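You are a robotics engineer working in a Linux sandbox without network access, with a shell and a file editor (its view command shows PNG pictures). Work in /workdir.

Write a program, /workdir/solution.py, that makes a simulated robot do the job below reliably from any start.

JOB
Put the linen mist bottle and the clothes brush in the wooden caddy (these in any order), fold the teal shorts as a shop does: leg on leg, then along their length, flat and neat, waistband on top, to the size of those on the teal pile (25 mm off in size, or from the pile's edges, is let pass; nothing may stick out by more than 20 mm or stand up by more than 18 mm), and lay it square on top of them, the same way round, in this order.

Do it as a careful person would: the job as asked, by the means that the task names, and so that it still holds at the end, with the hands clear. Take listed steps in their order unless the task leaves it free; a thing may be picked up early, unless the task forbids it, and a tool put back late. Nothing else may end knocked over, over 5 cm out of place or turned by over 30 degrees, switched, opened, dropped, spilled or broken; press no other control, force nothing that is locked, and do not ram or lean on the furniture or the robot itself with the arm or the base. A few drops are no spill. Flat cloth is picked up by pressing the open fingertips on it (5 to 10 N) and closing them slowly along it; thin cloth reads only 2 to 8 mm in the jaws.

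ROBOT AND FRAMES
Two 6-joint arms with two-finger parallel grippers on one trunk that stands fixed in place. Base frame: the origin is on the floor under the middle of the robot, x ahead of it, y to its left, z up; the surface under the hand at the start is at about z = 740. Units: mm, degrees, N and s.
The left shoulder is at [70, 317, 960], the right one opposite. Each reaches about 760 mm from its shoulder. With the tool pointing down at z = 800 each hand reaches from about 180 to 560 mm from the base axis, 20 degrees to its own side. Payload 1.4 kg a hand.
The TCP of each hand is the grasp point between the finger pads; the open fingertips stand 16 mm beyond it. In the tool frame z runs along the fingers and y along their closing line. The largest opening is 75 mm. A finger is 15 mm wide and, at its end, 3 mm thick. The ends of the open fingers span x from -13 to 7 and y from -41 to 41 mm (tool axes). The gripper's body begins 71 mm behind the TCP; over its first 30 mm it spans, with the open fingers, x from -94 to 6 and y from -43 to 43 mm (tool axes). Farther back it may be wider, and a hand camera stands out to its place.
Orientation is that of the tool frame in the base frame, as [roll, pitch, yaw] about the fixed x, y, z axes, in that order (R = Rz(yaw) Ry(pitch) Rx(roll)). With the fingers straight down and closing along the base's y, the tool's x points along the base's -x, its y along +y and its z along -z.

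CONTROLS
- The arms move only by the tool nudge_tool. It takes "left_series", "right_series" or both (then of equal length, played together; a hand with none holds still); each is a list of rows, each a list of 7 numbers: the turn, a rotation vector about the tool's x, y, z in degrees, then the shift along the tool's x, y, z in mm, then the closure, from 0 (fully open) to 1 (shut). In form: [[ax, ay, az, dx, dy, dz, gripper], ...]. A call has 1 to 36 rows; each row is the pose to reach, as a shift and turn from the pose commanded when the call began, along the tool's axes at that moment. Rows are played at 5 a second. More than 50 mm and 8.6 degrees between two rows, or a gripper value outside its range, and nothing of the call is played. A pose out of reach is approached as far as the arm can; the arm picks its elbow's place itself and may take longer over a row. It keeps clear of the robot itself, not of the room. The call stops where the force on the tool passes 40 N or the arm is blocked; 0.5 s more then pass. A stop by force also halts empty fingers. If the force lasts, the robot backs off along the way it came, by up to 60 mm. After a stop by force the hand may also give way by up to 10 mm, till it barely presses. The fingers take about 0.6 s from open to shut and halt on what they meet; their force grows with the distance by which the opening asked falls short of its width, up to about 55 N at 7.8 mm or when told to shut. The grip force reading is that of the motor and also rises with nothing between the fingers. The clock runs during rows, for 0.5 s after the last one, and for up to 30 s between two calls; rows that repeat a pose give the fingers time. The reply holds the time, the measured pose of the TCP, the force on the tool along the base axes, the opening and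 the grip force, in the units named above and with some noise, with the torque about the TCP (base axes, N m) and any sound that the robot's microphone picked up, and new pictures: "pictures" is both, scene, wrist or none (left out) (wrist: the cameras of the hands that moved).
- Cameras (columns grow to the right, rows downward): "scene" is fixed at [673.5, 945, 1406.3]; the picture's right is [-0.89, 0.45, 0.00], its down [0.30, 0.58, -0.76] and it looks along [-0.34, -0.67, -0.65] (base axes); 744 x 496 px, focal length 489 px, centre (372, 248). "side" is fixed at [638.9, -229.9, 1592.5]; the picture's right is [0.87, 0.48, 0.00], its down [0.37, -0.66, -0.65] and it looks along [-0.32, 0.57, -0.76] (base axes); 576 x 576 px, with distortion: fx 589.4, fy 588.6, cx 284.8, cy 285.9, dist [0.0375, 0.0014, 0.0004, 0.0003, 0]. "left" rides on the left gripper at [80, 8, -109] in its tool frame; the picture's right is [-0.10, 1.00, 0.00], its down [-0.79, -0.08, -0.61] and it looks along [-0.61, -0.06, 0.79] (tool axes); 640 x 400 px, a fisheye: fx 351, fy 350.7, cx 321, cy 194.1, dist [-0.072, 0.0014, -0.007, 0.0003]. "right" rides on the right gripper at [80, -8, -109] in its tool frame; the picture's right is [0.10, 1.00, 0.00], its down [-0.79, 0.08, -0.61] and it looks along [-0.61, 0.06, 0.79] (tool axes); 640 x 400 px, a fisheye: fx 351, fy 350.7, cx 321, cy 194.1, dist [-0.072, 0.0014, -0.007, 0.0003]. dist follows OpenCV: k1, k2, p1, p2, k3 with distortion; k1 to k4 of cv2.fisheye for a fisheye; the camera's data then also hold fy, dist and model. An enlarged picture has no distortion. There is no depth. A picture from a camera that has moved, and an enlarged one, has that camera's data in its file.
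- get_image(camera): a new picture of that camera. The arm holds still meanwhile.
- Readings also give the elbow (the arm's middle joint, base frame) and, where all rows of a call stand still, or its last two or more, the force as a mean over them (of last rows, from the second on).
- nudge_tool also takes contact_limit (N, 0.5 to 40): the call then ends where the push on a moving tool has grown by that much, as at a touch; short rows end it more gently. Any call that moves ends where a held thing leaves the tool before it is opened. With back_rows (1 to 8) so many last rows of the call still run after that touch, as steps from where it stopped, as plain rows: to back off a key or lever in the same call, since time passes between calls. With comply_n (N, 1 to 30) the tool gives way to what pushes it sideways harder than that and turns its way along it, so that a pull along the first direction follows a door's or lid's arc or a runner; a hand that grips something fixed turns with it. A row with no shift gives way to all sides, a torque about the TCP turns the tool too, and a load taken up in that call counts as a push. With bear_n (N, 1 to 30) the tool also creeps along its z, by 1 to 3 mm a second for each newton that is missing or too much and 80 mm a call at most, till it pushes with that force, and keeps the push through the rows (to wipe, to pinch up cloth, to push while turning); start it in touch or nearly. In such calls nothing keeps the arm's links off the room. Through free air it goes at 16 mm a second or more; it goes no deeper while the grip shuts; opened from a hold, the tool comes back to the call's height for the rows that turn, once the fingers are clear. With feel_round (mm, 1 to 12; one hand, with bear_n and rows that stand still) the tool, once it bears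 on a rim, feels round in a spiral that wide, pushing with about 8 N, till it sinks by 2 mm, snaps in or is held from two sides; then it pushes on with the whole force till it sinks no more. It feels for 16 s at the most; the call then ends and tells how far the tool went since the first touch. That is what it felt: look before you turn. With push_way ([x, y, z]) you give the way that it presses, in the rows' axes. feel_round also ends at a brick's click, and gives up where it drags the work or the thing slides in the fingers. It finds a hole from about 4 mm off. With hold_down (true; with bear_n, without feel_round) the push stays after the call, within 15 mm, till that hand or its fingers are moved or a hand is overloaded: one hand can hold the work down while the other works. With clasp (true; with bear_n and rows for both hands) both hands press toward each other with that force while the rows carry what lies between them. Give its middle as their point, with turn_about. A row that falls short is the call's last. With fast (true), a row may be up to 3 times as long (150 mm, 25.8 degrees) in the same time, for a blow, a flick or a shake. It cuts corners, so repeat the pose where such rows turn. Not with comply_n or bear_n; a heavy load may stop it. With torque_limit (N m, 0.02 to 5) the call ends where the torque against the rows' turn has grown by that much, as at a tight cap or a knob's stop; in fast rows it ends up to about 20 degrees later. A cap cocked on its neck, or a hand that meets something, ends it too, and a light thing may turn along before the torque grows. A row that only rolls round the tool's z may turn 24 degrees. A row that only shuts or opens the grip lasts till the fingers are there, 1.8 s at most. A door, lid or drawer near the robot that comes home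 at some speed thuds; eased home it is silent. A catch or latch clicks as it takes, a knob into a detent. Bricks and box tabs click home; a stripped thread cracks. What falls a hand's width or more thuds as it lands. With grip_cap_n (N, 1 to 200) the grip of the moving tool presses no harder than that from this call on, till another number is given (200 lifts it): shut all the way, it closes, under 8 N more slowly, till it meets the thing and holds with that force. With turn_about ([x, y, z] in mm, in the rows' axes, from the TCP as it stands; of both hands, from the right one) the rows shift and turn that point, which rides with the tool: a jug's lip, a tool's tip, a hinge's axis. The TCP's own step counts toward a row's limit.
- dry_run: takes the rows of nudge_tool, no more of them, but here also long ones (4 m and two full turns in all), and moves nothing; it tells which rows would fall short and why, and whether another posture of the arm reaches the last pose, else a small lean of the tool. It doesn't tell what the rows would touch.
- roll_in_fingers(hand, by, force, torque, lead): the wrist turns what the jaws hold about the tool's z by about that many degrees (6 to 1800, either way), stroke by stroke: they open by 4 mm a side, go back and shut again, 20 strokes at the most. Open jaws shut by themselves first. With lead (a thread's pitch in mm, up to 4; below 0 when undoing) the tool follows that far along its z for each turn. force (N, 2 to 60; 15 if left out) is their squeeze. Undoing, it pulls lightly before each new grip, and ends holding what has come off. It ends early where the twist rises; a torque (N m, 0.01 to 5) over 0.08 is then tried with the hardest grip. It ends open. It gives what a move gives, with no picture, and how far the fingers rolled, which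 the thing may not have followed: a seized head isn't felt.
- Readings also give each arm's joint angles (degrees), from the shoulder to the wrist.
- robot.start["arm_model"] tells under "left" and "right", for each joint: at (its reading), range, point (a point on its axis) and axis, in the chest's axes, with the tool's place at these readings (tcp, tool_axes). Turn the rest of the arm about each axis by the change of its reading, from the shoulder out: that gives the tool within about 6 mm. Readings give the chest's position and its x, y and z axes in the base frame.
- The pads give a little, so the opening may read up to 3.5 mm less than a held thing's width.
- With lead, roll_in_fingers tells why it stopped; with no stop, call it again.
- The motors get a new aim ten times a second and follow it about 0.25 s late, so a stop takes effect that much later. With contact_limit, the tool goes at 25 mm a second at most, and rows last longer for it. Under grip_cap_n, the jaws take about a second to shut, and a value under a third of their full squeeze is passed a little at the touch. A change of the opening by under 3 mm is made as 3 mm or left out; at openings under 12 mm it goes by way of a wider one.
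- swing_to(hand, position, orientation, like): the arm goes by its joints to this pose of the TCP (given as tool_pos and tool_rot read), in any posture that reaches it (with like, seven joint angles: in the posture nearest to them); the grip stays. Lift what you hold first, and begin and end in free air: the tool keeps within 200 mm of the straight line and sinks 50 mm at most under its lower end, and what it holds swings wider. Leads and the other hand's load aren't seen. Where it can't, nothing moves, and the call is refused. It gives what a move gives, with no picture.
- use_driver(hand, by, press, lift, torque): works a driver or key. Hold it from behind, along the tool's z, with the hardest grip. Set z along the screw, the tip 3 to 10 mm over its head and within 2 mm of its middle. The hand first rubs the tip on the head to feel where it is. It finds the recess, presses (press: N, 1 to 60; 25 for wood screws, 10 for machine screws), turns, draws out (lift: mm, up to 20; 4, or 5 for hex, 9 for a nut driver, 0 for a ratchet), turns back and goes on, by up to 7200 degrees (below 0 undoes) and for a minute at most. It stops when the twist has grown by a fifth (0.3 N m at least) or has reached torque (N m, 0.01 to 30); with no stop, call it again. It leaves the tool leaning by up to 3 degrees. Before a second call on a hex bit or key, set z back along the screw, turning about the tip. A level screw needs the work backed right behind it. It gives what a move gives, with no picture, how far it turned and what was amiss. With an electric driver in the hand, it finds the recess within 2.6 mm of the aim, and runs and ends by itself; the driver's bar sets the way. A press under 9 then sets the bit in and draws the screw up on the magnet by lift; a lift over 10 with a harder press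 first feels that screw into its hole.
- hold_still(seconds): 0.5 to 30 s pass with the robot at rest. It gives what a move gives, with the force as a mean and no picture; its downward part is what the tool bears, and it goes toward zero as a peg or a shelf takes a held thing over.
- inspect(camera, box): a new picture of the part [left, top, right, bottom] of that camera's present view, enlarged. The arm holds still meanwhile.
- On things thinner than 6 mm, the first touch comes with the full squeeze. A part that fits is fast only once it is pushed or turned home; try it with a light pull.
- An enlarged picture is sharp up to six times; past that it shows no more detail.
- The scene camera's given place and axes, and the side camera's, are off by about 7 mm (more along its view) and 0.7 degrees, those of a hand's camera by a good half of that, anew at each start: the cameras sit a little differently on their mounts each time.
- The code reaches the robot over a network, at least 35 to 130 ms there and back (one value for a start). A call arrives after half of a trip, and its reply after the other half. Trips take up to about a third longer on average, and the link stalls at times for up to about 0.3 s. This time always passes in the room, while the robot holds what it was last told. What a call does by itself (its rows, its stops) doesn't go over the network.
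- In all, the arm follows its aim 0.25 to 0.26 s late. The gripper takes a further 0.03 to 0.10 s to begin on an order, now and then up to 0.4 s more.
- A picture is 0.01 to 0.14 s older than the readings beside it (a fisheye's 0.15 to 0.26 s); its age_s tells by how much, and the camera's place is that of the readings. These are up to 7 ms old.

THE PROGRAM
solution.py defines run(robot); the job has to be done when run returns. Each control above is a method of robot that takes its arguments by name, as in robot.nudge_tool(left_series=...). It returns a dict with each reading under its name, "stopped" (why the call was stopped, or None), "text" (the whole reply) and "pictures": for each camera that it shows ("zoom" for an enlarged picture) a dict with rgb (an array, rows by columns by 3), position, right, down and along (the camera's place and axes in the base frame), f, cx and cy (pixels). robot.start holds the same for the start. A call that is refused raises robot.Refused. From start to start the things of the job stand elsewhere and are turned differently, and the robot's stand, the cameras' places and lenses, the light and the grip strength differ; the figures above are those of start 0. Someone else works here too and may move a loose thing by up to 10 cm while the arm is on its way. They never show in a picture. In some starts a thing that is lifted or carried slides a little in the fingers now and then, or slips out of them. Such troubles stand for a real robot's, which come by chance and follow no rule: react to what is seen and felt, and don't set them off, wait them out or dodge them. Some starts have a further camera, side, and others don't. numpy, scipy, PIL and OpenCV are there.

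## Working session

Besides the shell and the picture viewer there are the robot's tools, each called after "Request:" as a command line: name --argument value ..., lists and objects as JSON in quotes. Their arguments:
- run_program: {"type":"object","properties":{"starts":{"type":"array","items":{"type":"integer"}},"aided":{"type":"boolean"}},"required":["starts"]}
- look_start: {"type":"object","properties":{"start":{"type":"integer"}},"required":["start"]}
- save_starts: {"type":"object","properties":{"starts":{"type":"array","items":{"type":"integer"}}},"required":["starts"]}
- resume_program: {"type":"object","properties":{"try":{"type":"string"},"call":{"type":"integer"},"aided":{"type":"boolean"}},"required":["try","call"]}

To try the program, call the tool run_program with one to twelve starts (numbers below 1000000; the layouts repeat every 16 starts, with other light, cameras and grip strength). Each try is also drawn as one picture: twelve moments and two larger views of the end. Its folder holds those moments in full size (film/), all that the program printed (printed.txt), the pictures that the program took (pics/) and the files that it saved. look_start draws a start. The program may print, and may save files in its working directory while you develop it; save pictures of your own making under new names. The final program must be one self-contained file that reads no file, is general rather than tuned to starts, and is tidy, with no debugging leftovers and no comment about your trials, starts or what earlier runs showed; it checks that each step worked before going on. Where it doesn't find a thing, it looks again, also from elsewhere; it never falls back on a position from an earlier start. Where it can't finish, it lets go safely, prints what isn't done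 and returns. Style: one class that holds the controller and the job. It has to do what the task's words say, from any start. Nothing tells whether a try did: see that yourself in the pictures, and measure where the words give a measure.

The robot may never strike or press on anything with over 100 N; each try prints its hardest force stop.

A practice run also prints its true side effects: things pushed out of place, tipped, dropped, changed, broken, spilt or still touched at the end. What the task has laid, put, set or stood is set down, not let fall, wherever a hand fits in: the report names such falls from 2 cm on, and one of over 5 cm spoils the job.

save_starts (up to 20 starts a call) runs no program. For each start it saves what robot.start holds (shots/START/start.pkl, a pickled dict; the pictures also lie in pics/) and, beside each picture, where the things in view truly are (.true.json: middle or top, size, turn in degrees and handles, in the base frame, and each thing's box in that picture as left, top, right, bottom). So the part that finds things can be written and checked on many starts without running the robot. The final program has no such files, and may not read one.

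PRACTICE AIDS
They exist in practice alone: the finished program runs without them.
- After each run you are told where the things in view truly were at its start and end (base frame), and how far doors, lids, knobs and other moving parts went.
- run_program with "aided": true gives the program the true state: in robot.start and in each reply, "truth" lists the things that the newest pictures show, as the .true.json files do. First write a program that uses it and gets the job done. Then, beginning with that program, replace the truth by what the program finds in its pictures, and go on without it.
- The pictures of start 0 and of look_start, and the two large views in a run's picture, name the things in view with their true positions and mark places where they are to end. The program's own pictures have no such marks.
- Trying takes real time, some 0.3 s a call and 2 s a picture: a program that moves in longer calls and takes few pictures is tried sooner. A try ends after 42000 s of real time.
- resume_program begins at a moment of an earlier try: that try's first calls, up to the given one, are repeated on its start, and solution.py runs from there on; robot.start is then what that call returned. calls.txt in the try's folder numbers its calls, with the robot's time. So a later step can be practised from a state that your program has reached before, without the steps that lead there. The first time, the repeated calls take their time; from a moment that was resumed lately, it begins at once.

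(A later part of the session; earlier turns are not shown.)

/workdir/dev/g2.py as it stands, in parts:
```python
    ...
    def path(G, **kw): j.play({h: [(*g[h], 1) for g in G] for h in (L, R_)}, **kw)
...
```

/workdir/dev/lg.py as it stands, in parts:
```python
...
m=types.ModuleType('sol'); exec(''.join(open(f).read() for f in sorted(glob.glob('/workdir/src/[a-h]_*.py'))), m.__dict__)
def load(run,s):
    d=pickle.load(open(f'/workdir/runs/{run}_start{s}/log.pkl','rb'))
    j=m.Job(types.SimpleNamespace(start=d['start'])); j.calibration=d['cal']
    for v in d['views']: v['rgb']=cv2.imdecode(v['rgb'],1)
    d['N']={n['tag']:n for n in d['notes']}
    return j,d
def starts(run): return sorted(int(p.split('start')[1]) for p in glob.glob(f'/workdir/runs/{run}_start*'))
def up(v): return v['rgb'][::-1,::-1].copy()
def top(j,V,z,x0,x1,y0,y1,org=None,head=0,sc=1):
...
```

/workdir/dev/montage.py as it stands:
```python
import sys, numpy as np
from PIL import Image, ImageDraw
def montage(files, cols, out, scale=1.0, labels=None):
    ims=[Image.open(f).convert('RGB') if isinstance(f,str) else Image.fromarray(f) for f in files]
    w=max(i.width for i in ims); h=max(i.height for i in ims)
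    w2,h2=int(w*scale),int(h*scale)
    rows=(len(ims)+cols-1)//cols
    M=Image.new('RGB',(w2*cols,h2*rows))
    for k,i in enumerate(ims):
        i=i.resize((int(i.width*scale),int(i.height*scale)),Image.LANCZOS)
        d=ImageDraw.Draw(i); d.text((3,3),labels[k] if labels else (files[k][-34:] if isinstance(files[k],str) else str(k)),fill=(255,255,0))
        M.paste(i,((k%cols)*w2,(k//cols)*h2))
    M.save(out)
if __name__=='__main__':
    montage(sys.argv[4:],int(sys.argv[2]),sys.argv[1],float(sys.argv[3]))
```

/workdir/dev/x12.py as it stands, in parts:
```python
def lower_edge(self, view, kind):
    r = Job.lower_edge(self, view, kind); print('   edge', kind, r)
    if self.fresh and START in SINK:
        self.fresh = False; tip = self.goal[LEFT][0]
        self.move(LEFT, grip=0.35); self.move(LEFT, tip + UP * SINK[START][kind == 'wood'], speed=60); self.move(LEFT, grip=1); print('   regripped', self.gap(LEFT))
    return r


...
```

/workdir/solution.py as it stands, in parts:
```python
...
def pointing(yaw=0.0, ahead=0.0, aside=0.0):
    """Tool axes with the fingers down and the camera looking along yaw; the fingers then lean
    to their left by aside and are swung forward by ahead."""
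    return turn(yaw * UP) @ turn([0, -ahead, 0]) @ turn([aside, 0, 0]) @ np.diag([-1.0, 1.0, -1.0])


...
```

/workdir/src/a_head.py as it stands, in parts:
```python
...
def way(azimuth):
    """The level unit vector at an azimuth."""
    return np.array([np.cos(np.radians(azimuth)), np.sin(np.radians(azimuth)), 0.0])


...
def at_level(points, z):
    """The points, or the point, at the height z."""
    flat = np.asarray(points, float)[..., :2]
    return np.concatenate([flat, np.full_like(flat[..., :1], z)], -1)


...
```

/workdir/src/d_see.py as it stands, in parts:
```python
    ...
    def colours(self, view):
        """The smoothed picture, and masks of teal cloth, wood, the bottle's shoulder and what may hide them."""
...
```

Request:
run_program --starts '[174,5003,163,129,153,146,12012,142,131,8009,128,151]' --aided true

```text
start 174: the program ran to its end; ended at 397 s after 288 calls; force stops 0; side effects: none; picture: runs/067_start174/film.png
truly, at the start (base frame, mm): linen mist bottle middle [365.0, 466.0, 799.0], turned -116.0 degrees; wooden caddy top [563.0, 515.0, 746.0], turned -88.0 degrees; clothes brush middle [352.0, 582.0, 754.0], turned 23.0 degrees; teal shorts middle [458.0, 100.0, 743.0], its own corners (two of the hem, then the upper outer ends) [[220.0, 417.0, 746.0], [220.0, -217.0, 746.0], [700.0, -98.0, 747.0], [699.0, 295.0, 751.0]], the middle of its top edge [700.0, 100.0, 742.0], 100% lying open
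truly, at the end (base frame, mm): linen mist bottle middle [594.0, 537.0, 805.0], turned -120.0 degrees; wooden caddy top [562.0, 512.0, 746.0], turned -88.0 degrees; clothes brush middle [556.0, 483.0, 760.0], turned 5.0 degrees; teal shorts middle [556.0, -378.0, 781.0], its own corners (two of the hem, then the upper outer ends) [[562.0, -564.0, 773.0], [553.0, -557.0, 773.0], [681.0, -470.0, 792.0], [688.0, -458.0, 775.0]], the middle of its top edge [730.0, -282.0, 782.0], 30% lying open; folded teal shorts middle [565.0, -398.0, 764.0], turned -108.0 degrees; folded teal shorts middle [564.0, -397.0, 748.0], turned -110.0 degrees; wooden caddy middle [562.0, 512.0, 757.0], turned -88.0 degrees

start 5003: the program ran to its end; ended at 399 s after 288 calls; force stops 0; side effects: none; picture: runs/067_start5003/film.png
truly, at the start (base frame, mm): linen mist bottle middle [393.0, 449.0, 799.0], turned -67.0 degrees; wooden caddy top [559.0, 512.0, 746.0], turned -94.0 degrees; clothes brush middle [393.0, 604.0, 754.0], turned 18.0 degrees; teal shorts middle [458.0, 100.0, 743.0], its own corners (two of the hem, then the upper outer ends) [[220.0, 417.0, 746.0], [220.0, -217.0, 746.0], [700.0, -98.0, 747.0], [699.0, 295.0, 751.0]], the middle of its top edge [700.0, 100.0, 742.0], 100% lying open; wooden caddy middle [559.0, 512.0, 757.0], turned -94.0 degrees
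truly, at the end (base frame, mm): linen mist bottle middle [595.0, 534.0, 805.0], turned -67.0 degrees; wooden caddy top [559.0, 509.0, 746.0], turned -93.0 degrees; clothes brush middle [553.0, 480.0, 760.0], turned -2.0 degrees; teal shorts middle [414.0, -423.0, 781.0], its own corners (two of the hem, then the upper outer ends) [[474.0, -598.0, 769.0], [457.0, -599.0, 772.0], [550.0, -490.0, 791.0], [561.0, -483.0, 777.0]], the middle of its top edge [560.0, -297.0, 780.0], 29% lying open; folded teal shorts middle [428.0, -436.0, 764.0], turned -91.0 degrees; folded teal shorts middle [420.0, -448.0, 748.0], turned -94.0 degrees; wooden caddy middle [559.0, 509.0, 757.0], turned -93.0 degrees

start 163: the program ran to its end; ended at 397 s after 289 calls; force stops 0; side effects: none; picture: runs/067_start163/film.png
truly, at the start (base frame, mm): linen mist bottle middle [280.0, 467.0, 799.0], turned -96.0 degrees; wooden caddy top [535.0, 512.0, 746.0], turned -124.0 degrees; clothes brush middle [284.0, 559.0, 754.0], turned 7.0 degrees; teal shorts middle [458.0, 100.0, 743.0], its own corners (two of the hem, then the upper outer ends) [[220.0, 417.0, 746.0], [220.0, -217.0, 746.0], [700.0, -98.0, 747.0], [699.0, 295.0, 751.0]], the middle of its top edge [700.0, 100.0, 742.0], 100% lying open; wooden caddy middle [535.0, 512.0, 757.0], turned -124.0 degrees
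truly, at the end (base frame, mm): linen mist bottle middle [521.0, 558.0, 805.0], turned -104.0 degrees; wooden caddy top [532.0, 508.0, 746.0], turned -124.0 degrees; clothes brush middle [509.0, 488.0, 760.0], turned -32.0 degrees; teal shorts middle [557.0, -406.0, 781.0], its own corners (two of the hem, then the upper outer ends) [[640.0, -564.0, 773.0], [628.0, -560.0, 773.0], [709.0, -446.0, 793.0], [713.0, -436.0, 779.0]], the middle of its top edge [681.0, -253.0, 778.0], 29% lying open; wooden caddy middle [532.0, 508.0, 757.0], turned -124.0 degrees; folded teal shorts middle [582.0, -428.0, 764.0], turned -83.0 degrees; folded teal shorts middle [577.0, -437.0, 748.0], turned -86.0 degrees

start 129: the program ran to its end; ended at 392 s after 288 calls; force stops 0; side effects: none; picture: runs/067_start129/film.png
truly, at the start (base frame, mm): linen mist bottle middle [310.0, 467.0, 799.0], turned -114.0 degrees; wooden caddy top [531.0, 526.0, 746.0], turned -54.0 degrees; clothes brush middle [329.0, 539.0, 754.0], turned -16.0 degrees; teal shorts middle [458.0, 100.0, 743.0], its own corners (two of the hem, then the upper outer ends) [[220.0, 417.0, 746.0], [220.0, -217.0, 746.0], [700.0, -98.0, 747.0], [699.0, 295.0, 751.0]], the middle of its top edge [700.0, 100.0, 742.0], 100% lying open; wooden caddy middle [531.0, 526.0, 757.0], turned -54.0 degrees
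truly, at the end (base frame, mm): linen mist bottle middle [539.0, 565.0, 805.0], turned -118.0 degrees; wooden caddy top [533.0, 523.0, 746.0], turned -53.0 degrees; clothes brush middle [543.0, 494.0, 760.0], turned 36.0 degrees; teal shorts middle [452.0, -400.0, 780.0], its own corners (two of the hem, then the upper outer ends) [[538.0, -576.0, 769.0], [516.0, -577.0, 763.0], [606.0, -416.0, 793.0], [613.0, -416.0, 776.0]], the middle of its top edge [567.0, -236.0, 780.0], 31% lying open; folded teal shorts middle [463.0, -418.0, 764.0], turned -80.0 degrees; folded teal shorts middle [460.0, -425.0, 748.0], turned -83.0 degrees; wooden caddy middle [533.0, 523.0, 757.0], turned -53.0 degrees

start 153: the program ran to its end; ended at 379 s after 289 calls; force stops 0; side effects: none; picture: runs/067_start153/film.png
truly, at the start (base frame, mm): linen mist bottle middle [380.0, 464.0, 799.0], turned -88.0 degrees; wooden caddy top [541.0, 495.0, 746.0], turned -97.0 degrees; clothes brush middle [281.0, 529.0, 754.0], turned -15.0 degrees; teal shorts middle [458.0, 100.0, 743.0], its own corners (two of the hem, then the upper outer ends) [[220.0, 417.0, 746.0], [220.0, -217.0, 746.0], [700.0, -98.0, 747.0], [699.0, 295.0, 751.0]], the middle of its top edge [700.0, 100.0, 742.0], 100% lying open; wooden caddy middle [541.0, 495.0, 757.0], turned -97.0 degrees
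truly, at the end (base frame, mm): linen mist bottle middle [576.0, 515.0, 805.0], turned -90.0 degrees; wooden caddy top [540.0, 492.0, 746.0], turned -96.0 degrees; clothes brush middle [528.0, 464.0, 760.0], turned -4.0 degrees; teal shorts middle [442.0, -392.0, 781.0], its own corners (two of the hem, then the upper outer ends) [[541.0, -545.0, 775.0], [537.0, -544.0, 773.0], [585.0, -435.0, 786.0], [598.0, -403.0, 777.0]], the middle of its top edge [550.0, -244.0, 785.0], 29% lying open; folded teal shorts middle [457.0, -409.0, 764.0], turned -78.0 degrees; folded teal shorts middle [455.0, -415.0, 748.0], turned -81.0 degrees; wooden caddy middle [540.0, 492.0, 757.0], turned -96.0 degrees

start 146: the program ran to its end; ended at 414 s after 289 calls; force stops 0; side effects: shorts mist was dropped, not set down; linen mist bottle was let fall 5 cm into its place; clothes brush was let fall 2 cm into its place; picture: runs/067_start146/film.png
truly, at the start (base frame, mm): linen mist bottle middle [288.0, 453.0, 799.0], turned -79.0 degrees; wooden caddy top [581.0, 505.0, 746.0], turned -92.0 degrees; clothes brush middle [392.0, 534.0, 754.0], turned 22.0 degrees; teal shorts middle [458.0, 100.0, 743.0], its own corners (two of the hem, then the upper outer ends) [[220.0, 417.0, 746.0], [220.0, -217.0, 746.0], [700.0, -98.0, 747.0], [699.0, 295.0, 751.0]], the middle of its top edge [700.0, 100.0, 742.0], 100% lying open; wooden caddy middle [581.0, 505.0, 757.0], turned -92.0 degrees
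truly, at the end (base frame, mm): linen mist bottle middle [548.0, 473.0, 776.0], turned -52.0 degrees; wooden caddy top [576.0, 501.0, 746.0], turned -91.0 degrees; clothes brush middle [582.0, 540.0, 760.0], turned -3.0 degrees; teal shorts middle [397.0, -399.0, 780.0], its own corners (two of the hem, then the upper outer ends) [[451.0, -581.0, 768.0], [428.0, -585.0, 755.0], [551.0, -441.0, 790.0], [552.0, -431.0, 773.0]], the middle of its top edge [530.0, -247.0, 779.0], 31% lying open; folded teal shorts middle [404.0, -413.0, 764.0], turned -85.0 degrees; folded teal shorts middle [399.0, -423.0, 748.0], turned -87.0 degrees; wooden caddy middle [576.0, 501.0, 757.0], turned -91.0 degrees

start 12012: the program ran to its end; ended at 397 s after 293 calls; force stops 0; side effects: none; picture: runs/067_start12012/film.png
truly, at the start (base frame, mm): linen mist bottle middle [367.0, 458.0, 799.0], turned -115.0 degrees; wooden caddy top [535.0, 533.0, 746.0], turned -56.0 degrees; clothes brush middle [363.0, 571.0, 754.0], turned -24.0 degrees; teal shorts middle [458.0, 100.0, 743.0], its own corners (two of the hem, then the upper outer ends) [[220.0, 417.0, 746.0], [220.0, -217.0, 746.0], [700.0, -98.0, 747.0], [699.0, 295.0, 751.0]], the middle of its top edge [700.0, 100.0, 742.0], 100% lying open; wooden caddy middle [535.0, 533.0, 757.0], turned -56.0 degrees
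truly, at the end (base frame, mm): linen mist bottle middle [547.0, 571.0, 805.0], turned -113.0 degrees; wooden caddy top [536.0, 531.0, 746.0], turned -55.0 degrees; clothes brush middle [545.0, 501.0, 760.0], turned 33.0 degrees; teal shorts middle [513.0, -360.0, 781.0], its own corners (two of the hem, then the upper outer ends) [[597.0, -527.0, 773.0], [578.0, -520.0, 773.0], [669.0, -394.0, 792.0], [672.0, -389.0, 777.0]], the middle of its top edge [638.0, -203.0, 777.0], 30% lying open; folded teal shorts middle [528.0, -381.0, 764.0], turned -83.0 degrees; folded teal shorts middle [523.0, -391.0, 748.0], turned -86.0 degrees; wooden caddy middle [536.0, 531.0, 757.0], turned -55.0 degrees

start 142: the program ran to its end; ended at 426 s after 316 calls; force stops 0; side effects: none; picture: runs/067_start142/film.png
truly, at the start (base frame, mm): linen mist bottle middle [365.0, 466.0, 799.0], turned -116.0 degrees; wooden caddy top [563.0, 515.0, 746.0], turned -88.0 degrees; clothes brush middle [352.0, 582.0, 754.0], turned 23.0 degrees; teal shorts middle [458.0, 100.0, 743.0], its own corners (two of the hem, then the upper outer ends) [[220.0, 417.0, 746.0], [220.0, -217.0, 746.0], [700.0, -98.0, 747.0], [699.0, 295.0, 751.0]], the middle of its top edge [700.0, 100.0, 742.0], 100% lying open; wooden caddy middle [563.0, 515.0, 757.0], turned -88.0 degrees
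truly, at the end (base frame, mm): linen mist bottle middle [595.0, 541.0, 805.0], turned -130.0 degrees; wooden caddy top [563.0, 515.0, 746.0], turned -88.0 degrees; clothes brush middle [561.0, 484.0, 760.0], turned 3.0 degrees; teal shorts middle [558.0, -378.0, 781.0], its own corners (two of the hem, then the upper outer ends) [[547.0, -559.0, 773.0], [540.0, -550.0, 773.0], [688.0, -480.0, 792.0], [692.0, -466.0, 774.0]], the middle of its top edge [745.0, -296.0, 778.0], 30% lying open; folded teal shorts middle [565.0, -398.0, 764.0], turned -108.0 degrees; folded teal shorts middle [564.0, -397.0, 748.0], turned -110.0 degrees; wooden caddy middle [563.0, 515.0, 757.0], turned -88.0 degrees

start 131: the program ran to its end; ended at 399 s after 288 calls; force stops 0; side effects: none; picture: runs/067_start131/film.png
truly, at the start (base frame, mm): linen mist bottle middle [280.0, 467.0, 799.0], turned -96.0 degrees; wooden caddy top [535.0, 512.0, 746.0], turned -124.0 degrees; clothes brush middle [284.0, 559.0, 754.0], turned 7.0 degrees; teal shorts middle [458.0, 100.0, 743.0], its own corners (two of the hem, then the upper outer ends) [[220.0, 417.0, 746.0], [220.0, -217.0, 746.0], [700.0, -98.0, 747.0], [699.0, 295.0, 751.0]], the middle of its top edge [700.0, 100.0, 742.0], 100% lying open
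truly, at the end (base frame, mm): linen mist bottle middle [518.0, 559.0, 805.0], turned -107.0 degrees; wooden caddy top [532.0, 508.0, 746.0], turned -124.0 degrees; clothes brush middle [512.0, 485.0, 760.0], turned -34.0 degrees; teal shorts middle [560.0, -410.0, 781.0], its own corners (two of the hem, then the upper outer ends) [[623.0, -579.0, 773.0], [577.0, -534.0, 773.0], [719.0, -449.0, 793.0], [716.0, -441.0, 777.0]], the middle of its top edge [687.0, -257.0, 779.0], 29% lying open; wooden caddy middle [532.0, 508.0, 757.0], turned -124.0 degrees; folded teal shorts middle [582.0, -428.0, 764.0], turned -83.0 degrees; folded teal shorts middle [577.0, -437.0, 748.0], turned -86.0 degrees

start 8009: the program ran to its end; ended at 389 s after 288 calls; force stops 0; side effects: none; picture: runs/067_start8009/film.png
truly, at the start (base frame, mm): linen mist bottle middle [380.0, 464.0, 799.0], turned -88.0 degrees; wooden caddy top [541.0, 495.0, 746.0], turned -97.0 degrees; clothes brush middle [281.0, 529.0, 754.0], turned -15.0 degrees; teal shorts middle [458.0, 100.0, 743.0], its own corners (two of the hem, then the upper outer ends) [[220.0, 417.0, 746.0], [220.0, -217.0, 746.0], [700.0, -98.0, 747.0], [699.0, 295.0, 751.0]], the middle of its top edge [700.0, 100.0, 742.0], 100% lying open; wooden caddy middle [541.0, 495.0, 757.0], turned -97.0 degrees
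truly, at the end (base frame, mm): linen mist bottle middle [580.0, 518.0, 805.0], turned -92.0 degrees; wooden caddy top [542.0, 494.0, 746.0], turned -97.0 degrees; clothes brush middle [534.0, 464.0, 760.0], turned -6.0 degrees; teal shorts middle [448.0, -395.0, 781.0], its own corners (two of the hem, then the upper outer ends) [[540.0, -547.0, 771.0], [532.0, -550.0, 773.0], [598.0, -430.0, 795.0], [606.0, -418.0, 774.0]], the middle of its top edge [558.0, -243.0, 782.0], 29% lying open; folded teal shorts middle [457.0, -409.0, 764.0], turned -78.0 degrees; folded teal shorts middle [455.0, -415.0, 748.0], turned -81.0 degrees; wooden caddy middle [542.0, 494.0, 757.0], turned -97.0 degrees

start 128: the program ran to its end; ended at 143 s after 133 calls; force stops 0; side effects: none; picture: runs/067_start128/film.png
truly, at the start (base frame, mm): linen mist bottle middle [353.0, 447.0, 799.0], turned -89.0 degrees; wooden caddy top [592.0, 499.0, 746.0], turned -76.0 degrees; clothes brush middle [378.0, 565.0, 754.0], turned -31.0 degrees; teal shorts middle [458.0, 100.0, 743.0], its own corners (two of the hem, then the upper outer ends) [[220.0, 417.0, 746.0], [220.0, -217.0, 746.0], [700.0, -98.0, 747.0], [699.0, 295.0, 751.0]], the middle of its top edge [700.0, 100.0, 742.0], 100% lying open
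truly, at the end (base frame, mm): linen mist bottle middle [618.0, 536.0, 805.0], turned -92.0 degrees; wooden caddy top [592.0, 499.0, 746.0], turned -76.0 degrees; clothes brush middle [369.0, 524.0, 754.0], turned -54.0 degrees; teal shorts middle [458.0, 100.0, 743.0], its own corners (two of the hem, then the upper outer ends) [[220.0, 417.0, 746.0], [220.0, -217.0, 746.0], [700.0, -98.0, 747.0], [699.0, 295.0, 751.0]], the middle of its top edge [700.0, 100.0, 742.0], 100% lying open; folded teal shorts middle [556.0, -411.0, 764.0], turned -100.0 degrees; folded teal shorts middle [550.0, -414.0, 748.0], turned -102.0 degrees; wooden caddy middle [592.0, 499.0, 757.0], turned -76.0 degrees

start 151: the program ran to its end; ended at 385 s after 288 calls; force stops 0; side effects: none; picture: runs/067_start151/film.png
truly, at the start (base frame, mm): linen mist bottle middle [301.0, 455.0, 799.0], turned -109.0 degrees; wooden caddy top [526.0, 516.0, 746.0], turned -63.0 degrees; clothes brush middle [266.0, 544.0, 754.0], turned -46.0 degrees; teal shorts middle [458.0, 100.0, 743.0], its own corners (two of the hem, then the upper outer ends) [[220.0, 417.0, 746.0], [220.0, -217.0, 746.0], [700.0, -98.0, 747.0], [699.0, 295.0, 751.0]], the middle of its top edge [700.0, 100.0, 742.0], 100% lying open; wooden caddy middle [526.0, 516.0, 757.0], turned -63.0 degrees
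truly, at the end (base frame, mm): linen mist bottle middle [544.0, 555.0, 805.0], turned -113.0 degrees; wooden caddy top [527.0, 513.0, 746.0], turned -62.0 degrees; clothes brush middle [531.0, 483.0, 760.0], turned 27.0 degrees; teal shorts middle [423.0, -378.0, 781.0], its own corners (two of the hem, then the upper outer ends) [[439.0, -565.0, 773.0], [422.0, -561.0, 769.0], [557.0, -461.0, 792.0], [564.0, -455.0, 778.0]], the middle of its top edge [591.0, -269.0, 779.0], 30% lying open; folded teal shorts middle [429.0, -400.0, 764.0], turned -99.0 degrees; folded teal shorts middle [423.0, -404.0, 748.0], turned -102.0 degrees; wooden caddy middle [527.0, 513.0, 757.0], turned -62.0 degrees
```

```bash
cd /workdir; for s in 146 128; do echo == $s; sed -n '1,/stowed/p' runs/067_start$s/log.txt | cut -c1-220; done; for d in runs/067_start*; do echo -n "${d##*start} "; grep -h "UV end" $d/log.txt | cut -c8-215; done
```

```text
== 146
picked 58 t 60 w 55 l[300 452 800] 36.3/30 e[0 0 0] r[390 120 980] 74.9/0 e[0 0 0]
   pick find_bottle [290. 454. 812.] True
  MOVED 63 linen mist bottle [288. 454. 799.] [284. 451. 847.] -78.0 1
  MOVED 68 linen mist bottle [284. 451. 847.] [616. 527. 890.] -61.0 1
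   lower 0.8 36.3
set 71 t 77 w 74 l[600 517 930] 74.9/0 e[0 0 0] r[390 120 980] 74.9/0 e[0 0 0]
   set True (array([594., 504.,   0.]), -3) None
  MOVED 74 linen mist bottle [616. 527. 890.] [548. 486. 777.] -67.0 78
picked 97 t 109 w 120 l[402 535 751] 35.6/26 e[0 0 0] r[390 120 980] 74.9/0 e[0 0 0]
   pick find_brush [394. 534. 761.] True
  MOVED 102 clothes brush [392. 533. 754.] [390. 530. 798.] 21.0 0
  MOVED 107 clothes brush [390. 531. 798.] [579. 533. 840.] -4.0 0
   lower 10.6 35.3
set 110 t 126 w 140 l[556 532 926] 74.9/0 e[0 0 0] r[390 120 980] 74.9/0 e[0 0 0]
   set True (array([594., 504.,   0.]), -3) [522. 470.   0.]
  MOVED 113 clothes brush [579. 533. 840.] [582. 531. 760.] -5.0 0
  MOVED 113 linen mist bottle [548. 486. 777.] [540. 471. 777.] -69.0 78
stowed 133 t 153 w 183 l[330 600 982] 74.9/0 e[0 0 0] r[390 120 979] 74.9/0 e[0 0 0]
== 128
picked 57 t 55 w 52 l[359 449 800] 38.1/26 e[0 0 0] r[390 119 981] 75.1/0 e[0 0 0]
   pick find_bottle [352. 446. 812.] True
  MOVED 62 linen mist bottle [354. 446. 799.] [351. 444. 844.] -89.0 1
  MOVED 67 linen mist bottle [351. 444. 844.] [616. 536. 850.] -92.0 0
   lower 2.9 38.1
set 70 t 72 w 69 l[591 522 930] 75.1/0 e[0 0 0] r[390 119 980] 75.1/0 e[0 0 0]
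   set True (array([588., 498.,   0.]), 15) None
  MOVED 73 linen mist bottle [616. 536. 850.] [618. 536. 805.] -92.0 0
picked 96 t 102 w 112 l[386 557 749] 35.5/27 e[0 0 0] r[390 119 980] 75.1/0 e[0 0 0]
   pick find_brush [378. 562. 761.] True
  STOP 99 picked stopped in row 3 (left hand): the held thing left the tool; 
  MOVED 101 clothes brush [377. 564. 754.] [369. 524. 754.] -54.0 180
set 105 t 110 w 120 l[352 579 928] 75.1/0 e[0 0 0] r[390 119 980] 75.1/0 e[0 0 0]
   set False (array([588., 496.,   0.]), 15) [618. 536.   0.]
Stopped: the brush is not in the caddy. Not done: the bottle and the brush put in the caddy; the shorts folded leg on leg; the shorts folded along their length and laid square on the pile.
12012 hem [190, -312, 773] [172, -303, 773] waist [277, -189, 792] [281, -184, 777] neck [270, 5, 777] top 799.0 C [270, 5, 777] [17, -6, 791] [-5, -264, 777] [190, -312, 773] pile [ 371. -241.] 7.0
128 129 hem [185, -327, 769] [164, -324, 763] waist [280, -181, 793] [287, -183, 776] neck [273, 3, 780] top 797.0 C [273, 3, 780] [18, -8, 783] [-5, -264, 774] [185, -327, 769] pile [ 299. -286.] 10.0
131 hem [161, -313, 773] [121, -263, 773] waist [272, -196, 793] [270, -188, 777] neck [264, -2, 779] top 805.0 C [264, -2, 779] [16, -6, 797] [-9, -265, 766] [161, -313, 773] pile [ 425. -288.] 7.0
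142 hem [172, -317, 773] [162, -311, 773] waist [281, -198, 792] [281, -184, 774] neck [279, -6, 778] top 800.0 C [21, -11, 791] [-7, -270, 779] [172, -317, 773] [279, -6, 778] pile [ 482. -204.] -18.0
146 hem [171, -330, 768] [148, -332, 755] waist [283, -199, 790] [285, -189, 773] neck [279, -4, 779] top 801.0 C [36, -7, 787] [-7, -273, 770] [171, -330, 768] [279, -4, 779] pile [ 252. -267.] 5.0
151 hem [175, -320, 773] [157, -319, 769] waist [275, -199, 792] [281, -192, 778] neck [279, -4, 779] top 798.0 C [26, 0, 791] [-5, -257, 783] [175, -320, 773] [279, -4, 779] pile [ 317. -222.] -9.0
153 hem [193, -309, 775] [189, -307, 773] waist [259, -211, 786] [278, -182, 777] neck [264, -16, 785] top 802.0 C [265, -7, 780] [13, -11, 782] [-4, -261, 777] [193, -309, 775] pile [ 288. -283.] 12.0
163 hem [180, -301, 773] [169, -295, 773] waist [263, -192, 793] [268, -182, 779] neck [259, 3, 778] top 799.0 C [259, 3, 778] [6, -6, 794] [-10, -260, 779] [180, -301, 773] pile [ 425. -288.] 7.0
174 hem [187, -317, 773] [177, -313, 773] waist [272, -191, 792] [275, -178, 775] neck [260, 3, 782] top 799.0 C [3, -18, 785] [-1, -277, 781] [187, -317, 773] [260, 3, 782] pile [ 482. -204.] -18.0
5003 hem [188, -320, 769] [171, -321, 772] waist [262, -210, 791] [273, -203, 777] neck [269, -17, 780] top 802.0 C [11, -15, 785] [-12, -262, 771] [188, -320, 769] [269, -17, 780] pile [ 292. -275.] -1.0
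8009 hem [191, -311, 771] [183, -312, 773] waist [273, -208, 795] [283, -198, 774] neck [272, -17, 782] top 800.0 C [272, -17, 782] [24, -15, 781] [-2, -263, 772] [191, -311, 771] pile [ 288. -283.] 12.0
```

```bash
cd /workdir/dev; cat > t36.py <<'E'
from lg import *
ims=[];lab=[]
j,d=load('067',146)
for v in d['views']:
    if 58<=v['call']<=80 and v['hand']=='left':
        im=v['rgb'].copy(); mk=j.colours(v)['bottle'][0]
        cv2.drawContours(im,cv2.findContours(mk.astype(np.uint8),cv2.RETR_LIST,cv2.CHAIN_APPROX_NONE)[0],-1,(255,0,0),1)
        ims.append(im); lab.append(f"146 {v['call']}")
for c,r in d['trail']:
    if 57<=c<=72: print(c,r['t'],r['left_tool_pos'],r['left_finger_gap'],r['left_contact_force'],r['stopped'])
ims=ims[:3]; lab=lab[:3]
j,d=load('067',128)
for v in d['views']:
    if 100<=v['call'] and v['hand']=='left':
        im=v['rgb'].copy(); mk=j.colours(v)['wood'][0]
        cv2.drawContours(im,cv2.findContours(mk.astype(np.uint8),cv2.RETR_LIST,cv2.CHAIN_APPROX_NONE)[0],-1,(255,0,0),1)
        ims.append(im); lab.append(f"128 {v['call']}")
montage(ims[:9],3,'m2.png',0.75,lab)
E
python3 t36.py
```

```text
57 57.1 [291.1, 472.9, 821.7] 74.9 [-3.1, -2.7, 1.8] None
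58 59.5 [290.9, 473.1, 820.5] 36.3 [0.4, 0.5, 0.5] None
59 60.7 [290.9, 473.1, 820.5] 36.3 [0.3, -0.2, -0.3] None
61 62.1 [288.4, 469.5, 868.3] 36.3 [0.1, 0.8, -4.7] None
62 63.3 [288.5, 469.5, 868.4] 36.3 [1.5, 1.1, -3.9] None
64 64.7 [288.5, 469.6, 868.5] 36.3 [0.3, 1.3, -4.2] None
66 69.1 [632.8, 544.7, 915.4] 36.3 [-11.0, -4.0, -2.4] None
67 70.3 [632.7, 544.9, 915.6] 36.3 [-1.9, -0.6, 1.1] None
69 74.4 [630.1, 543.4, 854.3] 36.3 [0.3, 1.2, 1.9] None
70 75.5 [630.6, 543.7, 854.4] 50.2 [-5.5, -2.3, 1.2] None
71 76.9 [590.3, 526.9, 961.3] 74.9 [-1.7, -0.5, -3.1] None
72 78.2 [252.5, 481.3, 1013.5] 74.9 [2.5, 3.9, 2.4] None
```

View /workdir/dev/m2.png

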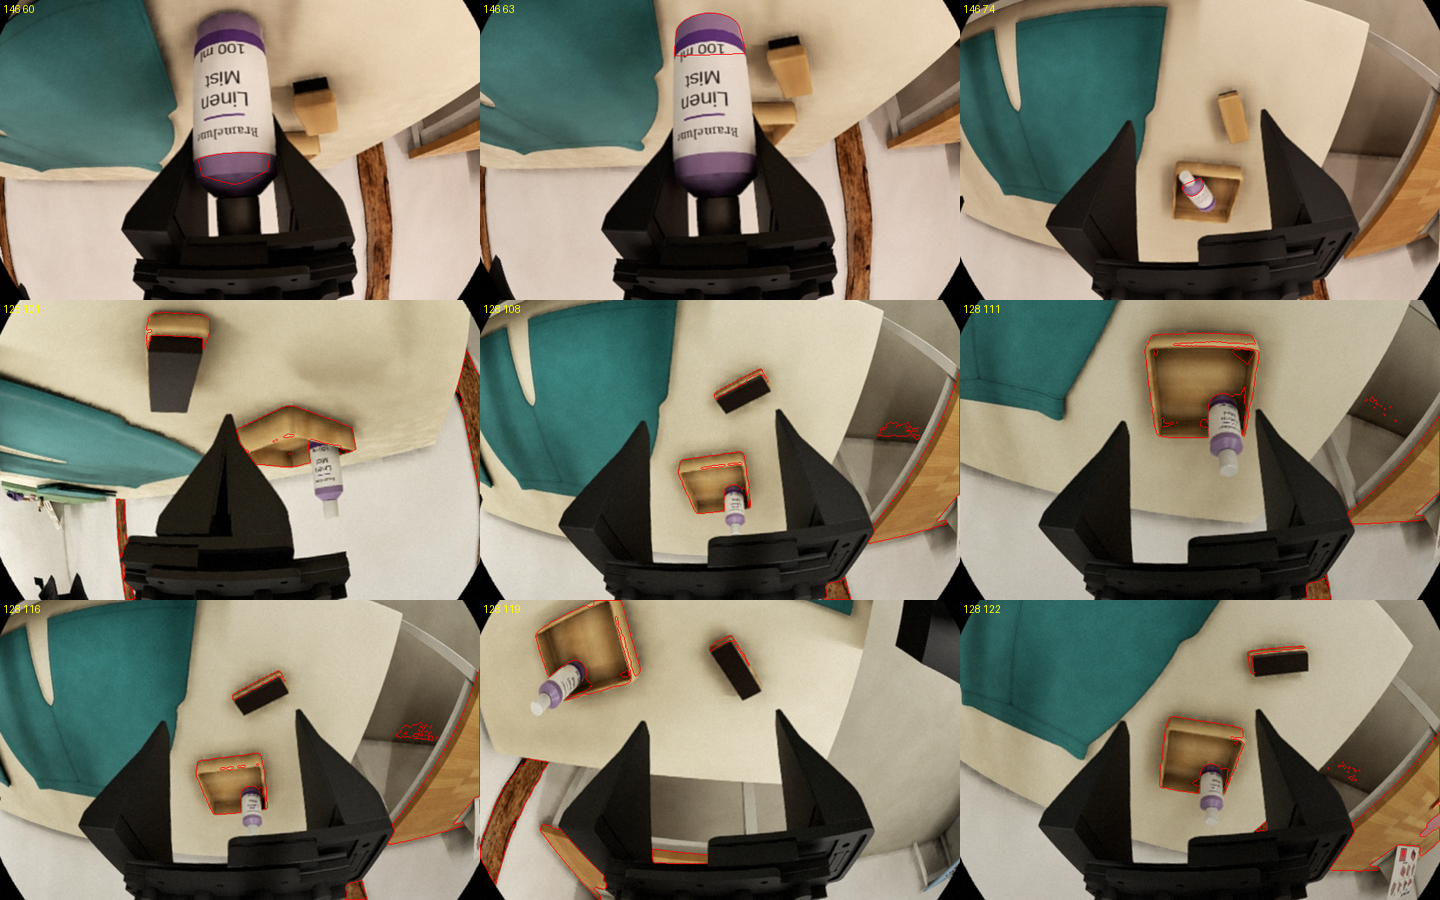

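```bash
cd /workdir; cp <(cat src_065/[a-h]_*.py) solution.py
grep -A2 "STOP.*left the tool" runs/0[3-6]*/log.txt | grep -E "MOVED" | cut -c6-150 | head -30; for d in runs/06[4-7]_start*; do echo -n "${d#runs/}:$(wc -l < $d/calls.txt) "; done | tr ' ' '\n' | awk -F: '$2>292' | tr '\n' ' '; sed -n '1,/stowed/p' runs/067_start142/log.txt | grep -E "MOVED|STOP|pick |set " | cut -c1-150; sed -n '/stowed/,$p' runs/067_start131/log.txt | cut -c1-200
```

```text
040_start14/log.txt-  MOVED 97 clothes brush [351. 581. 801.] [401. 563. 754.] 24.0 0
067_start128/log.txt-  MOVED 101 clothes brush [377. 564. 754.] [369. 524. 754.] -54.0 180
064_start131:302 065_start144:297 065_start155:302 066_start4805:303 067_start12012:293 067_start142:316    pick find_bottle [360. 464. 812.] True
  STOP 60 picked stopped in row 3 (left hand): the held thing left the tool; 
set 67 t 67 w 62 l[336 450 929] 75.0/0 e[0 0 0] r[390 119 979] 75.0/0 e[0 0 0]
   set False (array([558., 512.,   0.]), 3) None
   pick find_bottle [362. 460. 812.] True
  MOVED 90 linen mist bottle [366. 461. 799.] [361. 459. 845.] -127.0 1
  MOVED 95 linen mist bottle [361. 459. 845.] [592. 540. 851.] -130.0 0
set 98 t 102 w 106 l[570 528 928] 74.7/0 e[0 0 0] r[390 119 979] 75.0/0 e[0 0 0]
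   set True (array([558., 512.,   0.]), 0) None
  MOVED 101 linen mist bottle [592. 540. 851.] [595. 541. 805.] -130.0 0
   pick find_brush [348. 580. 761.] True
  MOVED 129 clothes brush [352. 580. 754.] [351. 578. 800.] 21.0 1
  MOVED 134 clothes brush [351. 578. 800.] [557. 486. 844.] 3.0 0
set 137 t 149 w 162 l[522 480 929] 75.0/0 e[0 0 0] r[390 119 979] 75.0/0 e[0 0 0]
   set True (array([558., 510.,   0.]), 3) [596. 540.   0.]
  MOVED 140 clothes brush [557. 486. 844.] [561. 484. 760.] 3.0 0
stowed 132 t 147 w 180 l[330 600 980] 75.1/0 e[-5  0  0] r[391 119 980] 75.1/0 e[0 0 0]
shorts 149 t 164 w 193 l[ 260  471 1000] 75.1/0 e[-2 -4  0] r[271 -31 981] 75.1/0 e[0 0 0]
   found open shorts [ -0.  216.   98.9   0.  404.   98.9   0.  688.   98.9   0. ]
last 153 t 169 w 196 l[363  98 870] 75.1/0 e[0 0 0] r[ 291 -381 1001] 75.1/0 e[1 0 0]
   cloth moved False
   pinched left 8 4.1 57.5
pinch 159 t 179 w 246 l[422  98 742] 4.1/58 e[0 0 0] r[293  35 846] 75.1/0 e[0 0 0]
   pinched left 8 5.2 38.8
pinch 169 t 197 w 411 l[678  97 745] 5.2/39 e[ 0 -3 -1] r[293  95 766] 3.3/58 e[0 0 0]
both 170 t 199 w 426 l[681 100 790] 5.2/38 e[0 1 1] r[280  99 797] 3.3/57 e[ 0 -1  0]
hang 173 t 205 w 477 l[634 -50 943] 5.2/36 e[2 1 1] r[ 262 -165 1021] 3.3/58 e[-2 -7  0]
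laid 174 t 207 w 495 l[698 310 761] 5.2/37 e[ 0  1 -1] r[298 235 761] 3.3/58 e[-7 -7  1]
leg 194 t 227 w 542 l[ 260  471 1000] 74.7/0 e[-2 -3  0] r[271 -31 980] 74.7/0 e[0 0 0]
   found shorts lying leg on leg [715.7 334.6   0.   -1.1]
TRUE [[239, 41, 742], [243, 39, 752], [724, 140, 765], [721, 146, 746]] [727.0, 333.0, 744.0] 767.0
pile 203 t 236 w 549 l[ 260  471 1000] 74.7/0 e[-2 -3  0] r[ 400 -450  960] 74.7/0 e[0 0 0]
   found teal pile [ 424.2 -290.5    0.     7.9]
  STOP 207 pile stopped in row 11 (left hand): the held thing left the tool;
   pinched left 9 8.1 44.7
pleat 208 t 247 w 619 l[469 306 752] 8.1/45 e[0 0 0] r[ 399 -450  960] 74.7/0 e[0 0 0]
  STOP 212 pleat stopped in row 11 (right hand): the held thing left the tool
   pinched right 9 7.0 34.4
pleat 213 t 258 w 733 l[469 305 753] 8.1/44 e[0 0 0] r[432 101 749] 7.0/34 e[0 0 0]
plan [ 459. -300.    0.] 7.9 39 290 25 span 226
hang2 216 t 264 w 794 l[ 666 -114  995] 6.7/35 e[ -6 -25   2] r[ 826 -265 1004] 6.3/30 e[-32 -35   5]
laid2 219 t 270 w 854 l[ 479 -318  796] 6.7/36 e[  7 -32  -2] r[ 630 -474  802] 6.3/29 e[-3 -6  1]
UV laid2 hem [280, -179, 741] [267, -170, 774] waist [357, -27, 759] [341, -28, 744] neck [234, 121, 745] top 829.0 pile [ 424. -288.] 7.0
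swung 221 t 274 w 908 l[ 466 -311  793] 6.7/35 e[ -8 -13   2] r[ 475 -522  800] 6.3/29 e[0 2 0]
UV swung hem [162, -313, 773] [123, -263, 773] waist [280, -193, 797] [280, -186, 777] neck [272, -1, 779] top 820.0 pile [ 424. -288.] 7.0
turned 223 t 275 w 923 l[ 458 -312  795] 6.7/35 e[ -7 -13   2] r[ 477 -523  802] 6.3/28 e[0 2 0]
UV turned hem [162, -313, 773] [122, -263, 773] waist [277, -192, 798] [278, -186, 778] neck [268, 0, 779] top 824.0 pile [ 424. -288.] 7.0
released 228 t 282 w 955 l[261 472 999] 75.1/0 e[-2 -4  0] r[ 440 -537  908] 75.1/0 e[ 0 -1  0]
UV released hem [162, -313, 773] [122, -264, 773] waist [277, -193, 798] [278, -186, 778] neck [268, 0, 779] top 811.0 pile [ 424. -288.] 7.0
TOPS
end 287 t 397 w 2097 l[ 260  470 1000] 75.1/0 e[-2 -3  0] r[ 399 -450  960] 75.1/0 e[0 0 0]
UV end hem [161, -313, 773] [121, -263, 773] waist [272, -196, 793] [270, -188, 777] neck [264, -2, 779] top 805.0 C [264, -2, 779] [16, -6, 797] [-9, -265, 766] [161, -313, 773] pile [ 425. -288.] 7.
pile 287 t 397 w 2097 l[ 260  470 1000] 75.1/0 e[-2 -3  0] r[ 399 -450  960] 75.1/0 e[0 0 0]
   found teal pile [ 11.9 -13.9   2.2 -17.4]
```

```bash
cd /workdir/dev; cat > t36.py <<'E'
from lg import *
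ims=[];lab=[]
j,d=load('067',131)
n=d['N']['end']; V=d['views'][n['views']-3:n['views']]
p=max(n['truth']['folded teal shorts'],key=lambda p:p['centre'][2]); h=(p['yaw']+180)%180-90; c=m.at_level(p['centre'],0)-139*m.way(h)+158.5*m.way(h+90)
B=lambda im:np.clip(im*1.6,0,255).astype('u1')
ims.append(cv2.resize(B(top(j,V[2:],776,-40,320,-380,196,c,h)),(640,400))); lab.append('end')
ims.append(B(up(V[2]))); lab.append('end')
import os
fs=sorted(glob.glob('/workdir/runs/067_start131/pics/*_right.png'))[-7:-3]
for f in fs[:2]: ims.append(B(cv2.imread(f)[::-1,::-1,::-1].copy())); lab.append(os.path.basename(f))
montage(ims,2,'m2.png',1,lab)
E
python3 t36.py; grep -h "UV laid2" ../runs/067_start*/log.txt | cut -c1-160;  grep -h "^plan" ../runs/067_start*/log.txt
```

```text
UV laid2 hem [320, -229, 741] [265, -226, 741] waist [339, -80, 764] [329, -82, 745] neck [231, 67, 741] top 824.0 pile [ 371. -242.] 7.0
UV laid2 hem [331, -246, 741] [254, -251, 741] waist [341, -70, 766] [338, -76, 746] neck [237, 70, 744] top 817.0 pile [ 299. -286.] 10.0
UV laid2 hem [280, -179, 741] [267, -170, 774] waist [357, -27, 759] [341, -28, 744] neck [234, 121, 745] top 829.0 pile [ 424. -288.] 7.0
UV laid2 hem [303, -99, 741] [286, -103, 742] waist [316, 58, 765] [300, 51, 744] neck [150, 147, 748] top 829.0 pile [ 481. -204.] -18.0
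UV laid2 hem [322, -250, 741] [303, -272, 741] waist [348, -91, 758] [333, -82, 743] neck [242, 65, 746] top 822.0 pile [ 250. -269.] 6.0
UV laid2 hem [295, -236, 741] [272, -239, 741] waist [348, -74, 762] [340, -71, 745] neck [236, 78, 743] top 816.0 pile [ 317. -223.] -9.0
UV laid2 hem [297, -237, 741] [266, -234, 741] waist [341, -113, 763] [332, -85, 743] neck [250, 50, 757] top 822.0 pile [ 288. -283.] 12.0
UV laid2 hem [296, -146, 741] [282, -149, 741] waist [349, -11, 760] [334, -11, 746] neck [222, 136, 746] top 820.0 pile [ 424. -288.] 7.0
UV laid2 hem [315, -94, 741] [296, -105, 741] waist [310, 61, 761] [297, 54, 744] neck [138, 146, 746] top 816.0 pile [ 481. -204.] -18.0
UV laid2 hem [288, -243, 741] [258, -244, 741] waist [344, -98, 767] [335, -99, 745] neck [241, 53, 747] top 827.0 pile [ 292. -275.] -1.0
UV laid2 hem [280, -242, 741] [258, -233, 741] waist [351, -102, 763] [339, -98, 742] neck [254, 53, 746] top 819.0 pile [ 288. -283.] 12.0
plan [ 407. -253.    0.] 7.2 30 290 55 span 229
plan [ 335. -300.    0.] 10.9 30 290 55 span 230
plan [ 459. -300.    0.] 7.9 39 290 25 span 226
plan [ 505. -231.    0.] -16.5 60 250 55 span 226
plan [ 285. -282.    0.] 5.8 30 290 55 span 229
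plan [ 351. -242.    0.] -9.9 33 290 55 span 223
plan [ 327. -292.    0.] 12.5 30 290 55 span 229
plan [ 460. -301.    0.] 8.0 42 290 20 span 233
plan [ 505. -231.    0.] -16.3 60 250 55 span 230
plan [ 326. -299.    0.] 0.0 30 290 55 span 226
plan [ 325. -292.    0.] 12.7 30 290 55 span 229
```

View /workdir/dev/m2.png

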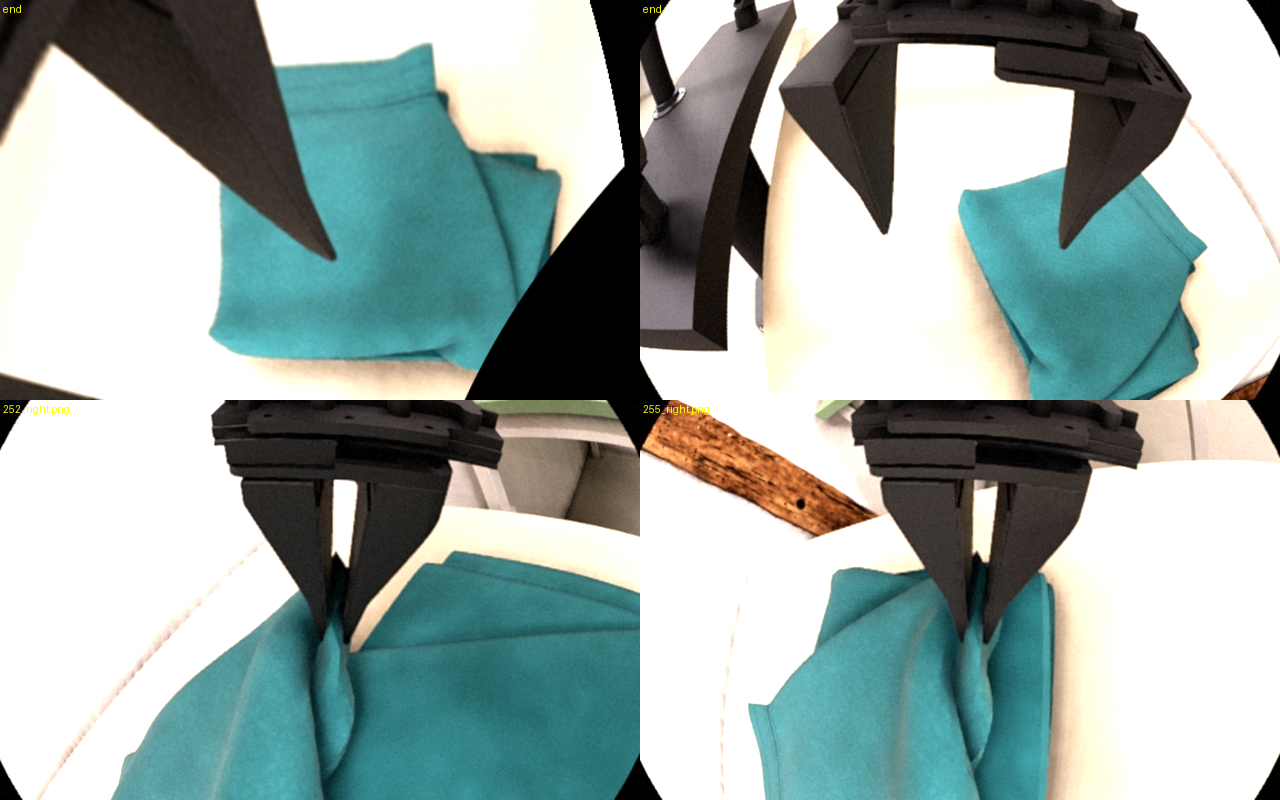

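```bash
cd /workdir/dev; cat > t36.py <<'E'
from lg import *
ims=[];lab=[]
for run in ('063','067'):
  for s in starts(run):
    j,d=load(run,s); T=dict(d['trail']); out=[]
    for a in [n for n in d['notes'] if n['tag']=='picked']:
        V=[v for v in d['views'] if a['call']<v['call']<a['call']+7 and v['hand']=='left']
        if len(V)<2 or a['gap']['left']>50: continue
        kind='bottle' if a['pose']['left'][0][2]>780 else 'wood'; e=[]
        for v in V:
            j.reading=T[v['call']-1]; e.append(int(j.lower_edge(v,kind)))
        out.append((kind,e))
        if kind=='wood' and (abs(e[0]-e[1])>8 or s==174):
            for v in V:
                im=v['rgb'].copy(); mk=j.colours(v)[kind][0]
                cv2.drawContours(im,cv2.findContours(mk.astype(np.uint8),cv2.RETR_LIST,cv2.CHAIN_APPROX_NONE)[0],-1,(255,0,0),1)
                ims.append(im[:320,160:460].copy()); lab.append(f'{run} {s} {e}')
    print(run,s,out)
montage(ims,6,'m2.png',0.8,lab)
E
python3 t36.py; cat x12.py
```

```text
063 99 [('bottle', [168, 168]), ('wood', [110, 110])]
063 112 []
063 115 []
063 120 []
067 128 [('bottle', [175, 175]), ('wood', [101, 0])]
067 129 [('bottle', [157, 157]), ('wood', [104, 103])]
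067 131 [('bottle', [178, 178]), ('wood', [126, 126])]
067 142 [('bottle', [179, 69]), ('bottle', [176, 176]), ('wood', [222, 119])]
067 146 [('bottle', [202, 16]), ('wood', [224, 104])]
067 151 [('bottle', [180, 180]), ('wood', [130, 130])]
067 153 [('bottle', [180, 180]), ('wood', [230, 229])]
067 163 [('bottle', [169, 169]), ('wood', [108, 108])]
067 174 [('bottle', [165, 165]), ('wood', [101, 101])]
067 5003 [('bottle', [166, 166]), ('wood', [99, 98])]
067 8009 [('bottle', [185, 185]), ('wood', [128, 128])]
067 12012 [('bottle', [181, 181]), ('wood', [120, 120])]


def lower_edge(self, view, kind):
    r = Job.lower_edge(self, view, kind); print('   edge', kind, r)
    if self.fresh and START in SINK:
        self.fresh = False; tip = self.goal[LEFT][0]
        self.move(LEFT, grip=0.35); self.move(LEFT, tip + UP * SINK[START][kind == 'wood'], speed=60); self.move(LEFT, grip=1); print('   regripped', self.gap(LEFT))
    return r


def set_down(self, *a):
    self.fresh = True; return old_set_down(self, *a)


def stop(self): self.note('stowed'); raise RuntimeError('done')


SINK = {112: (25, 12), 115: (22, 14), 120: (15, 9)}
old_set_down = Dev.set_down; Dev.set_down = set_down; Dev.lower_edge = lower_edge; Dev.fold_leg_on_leg = stop
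```

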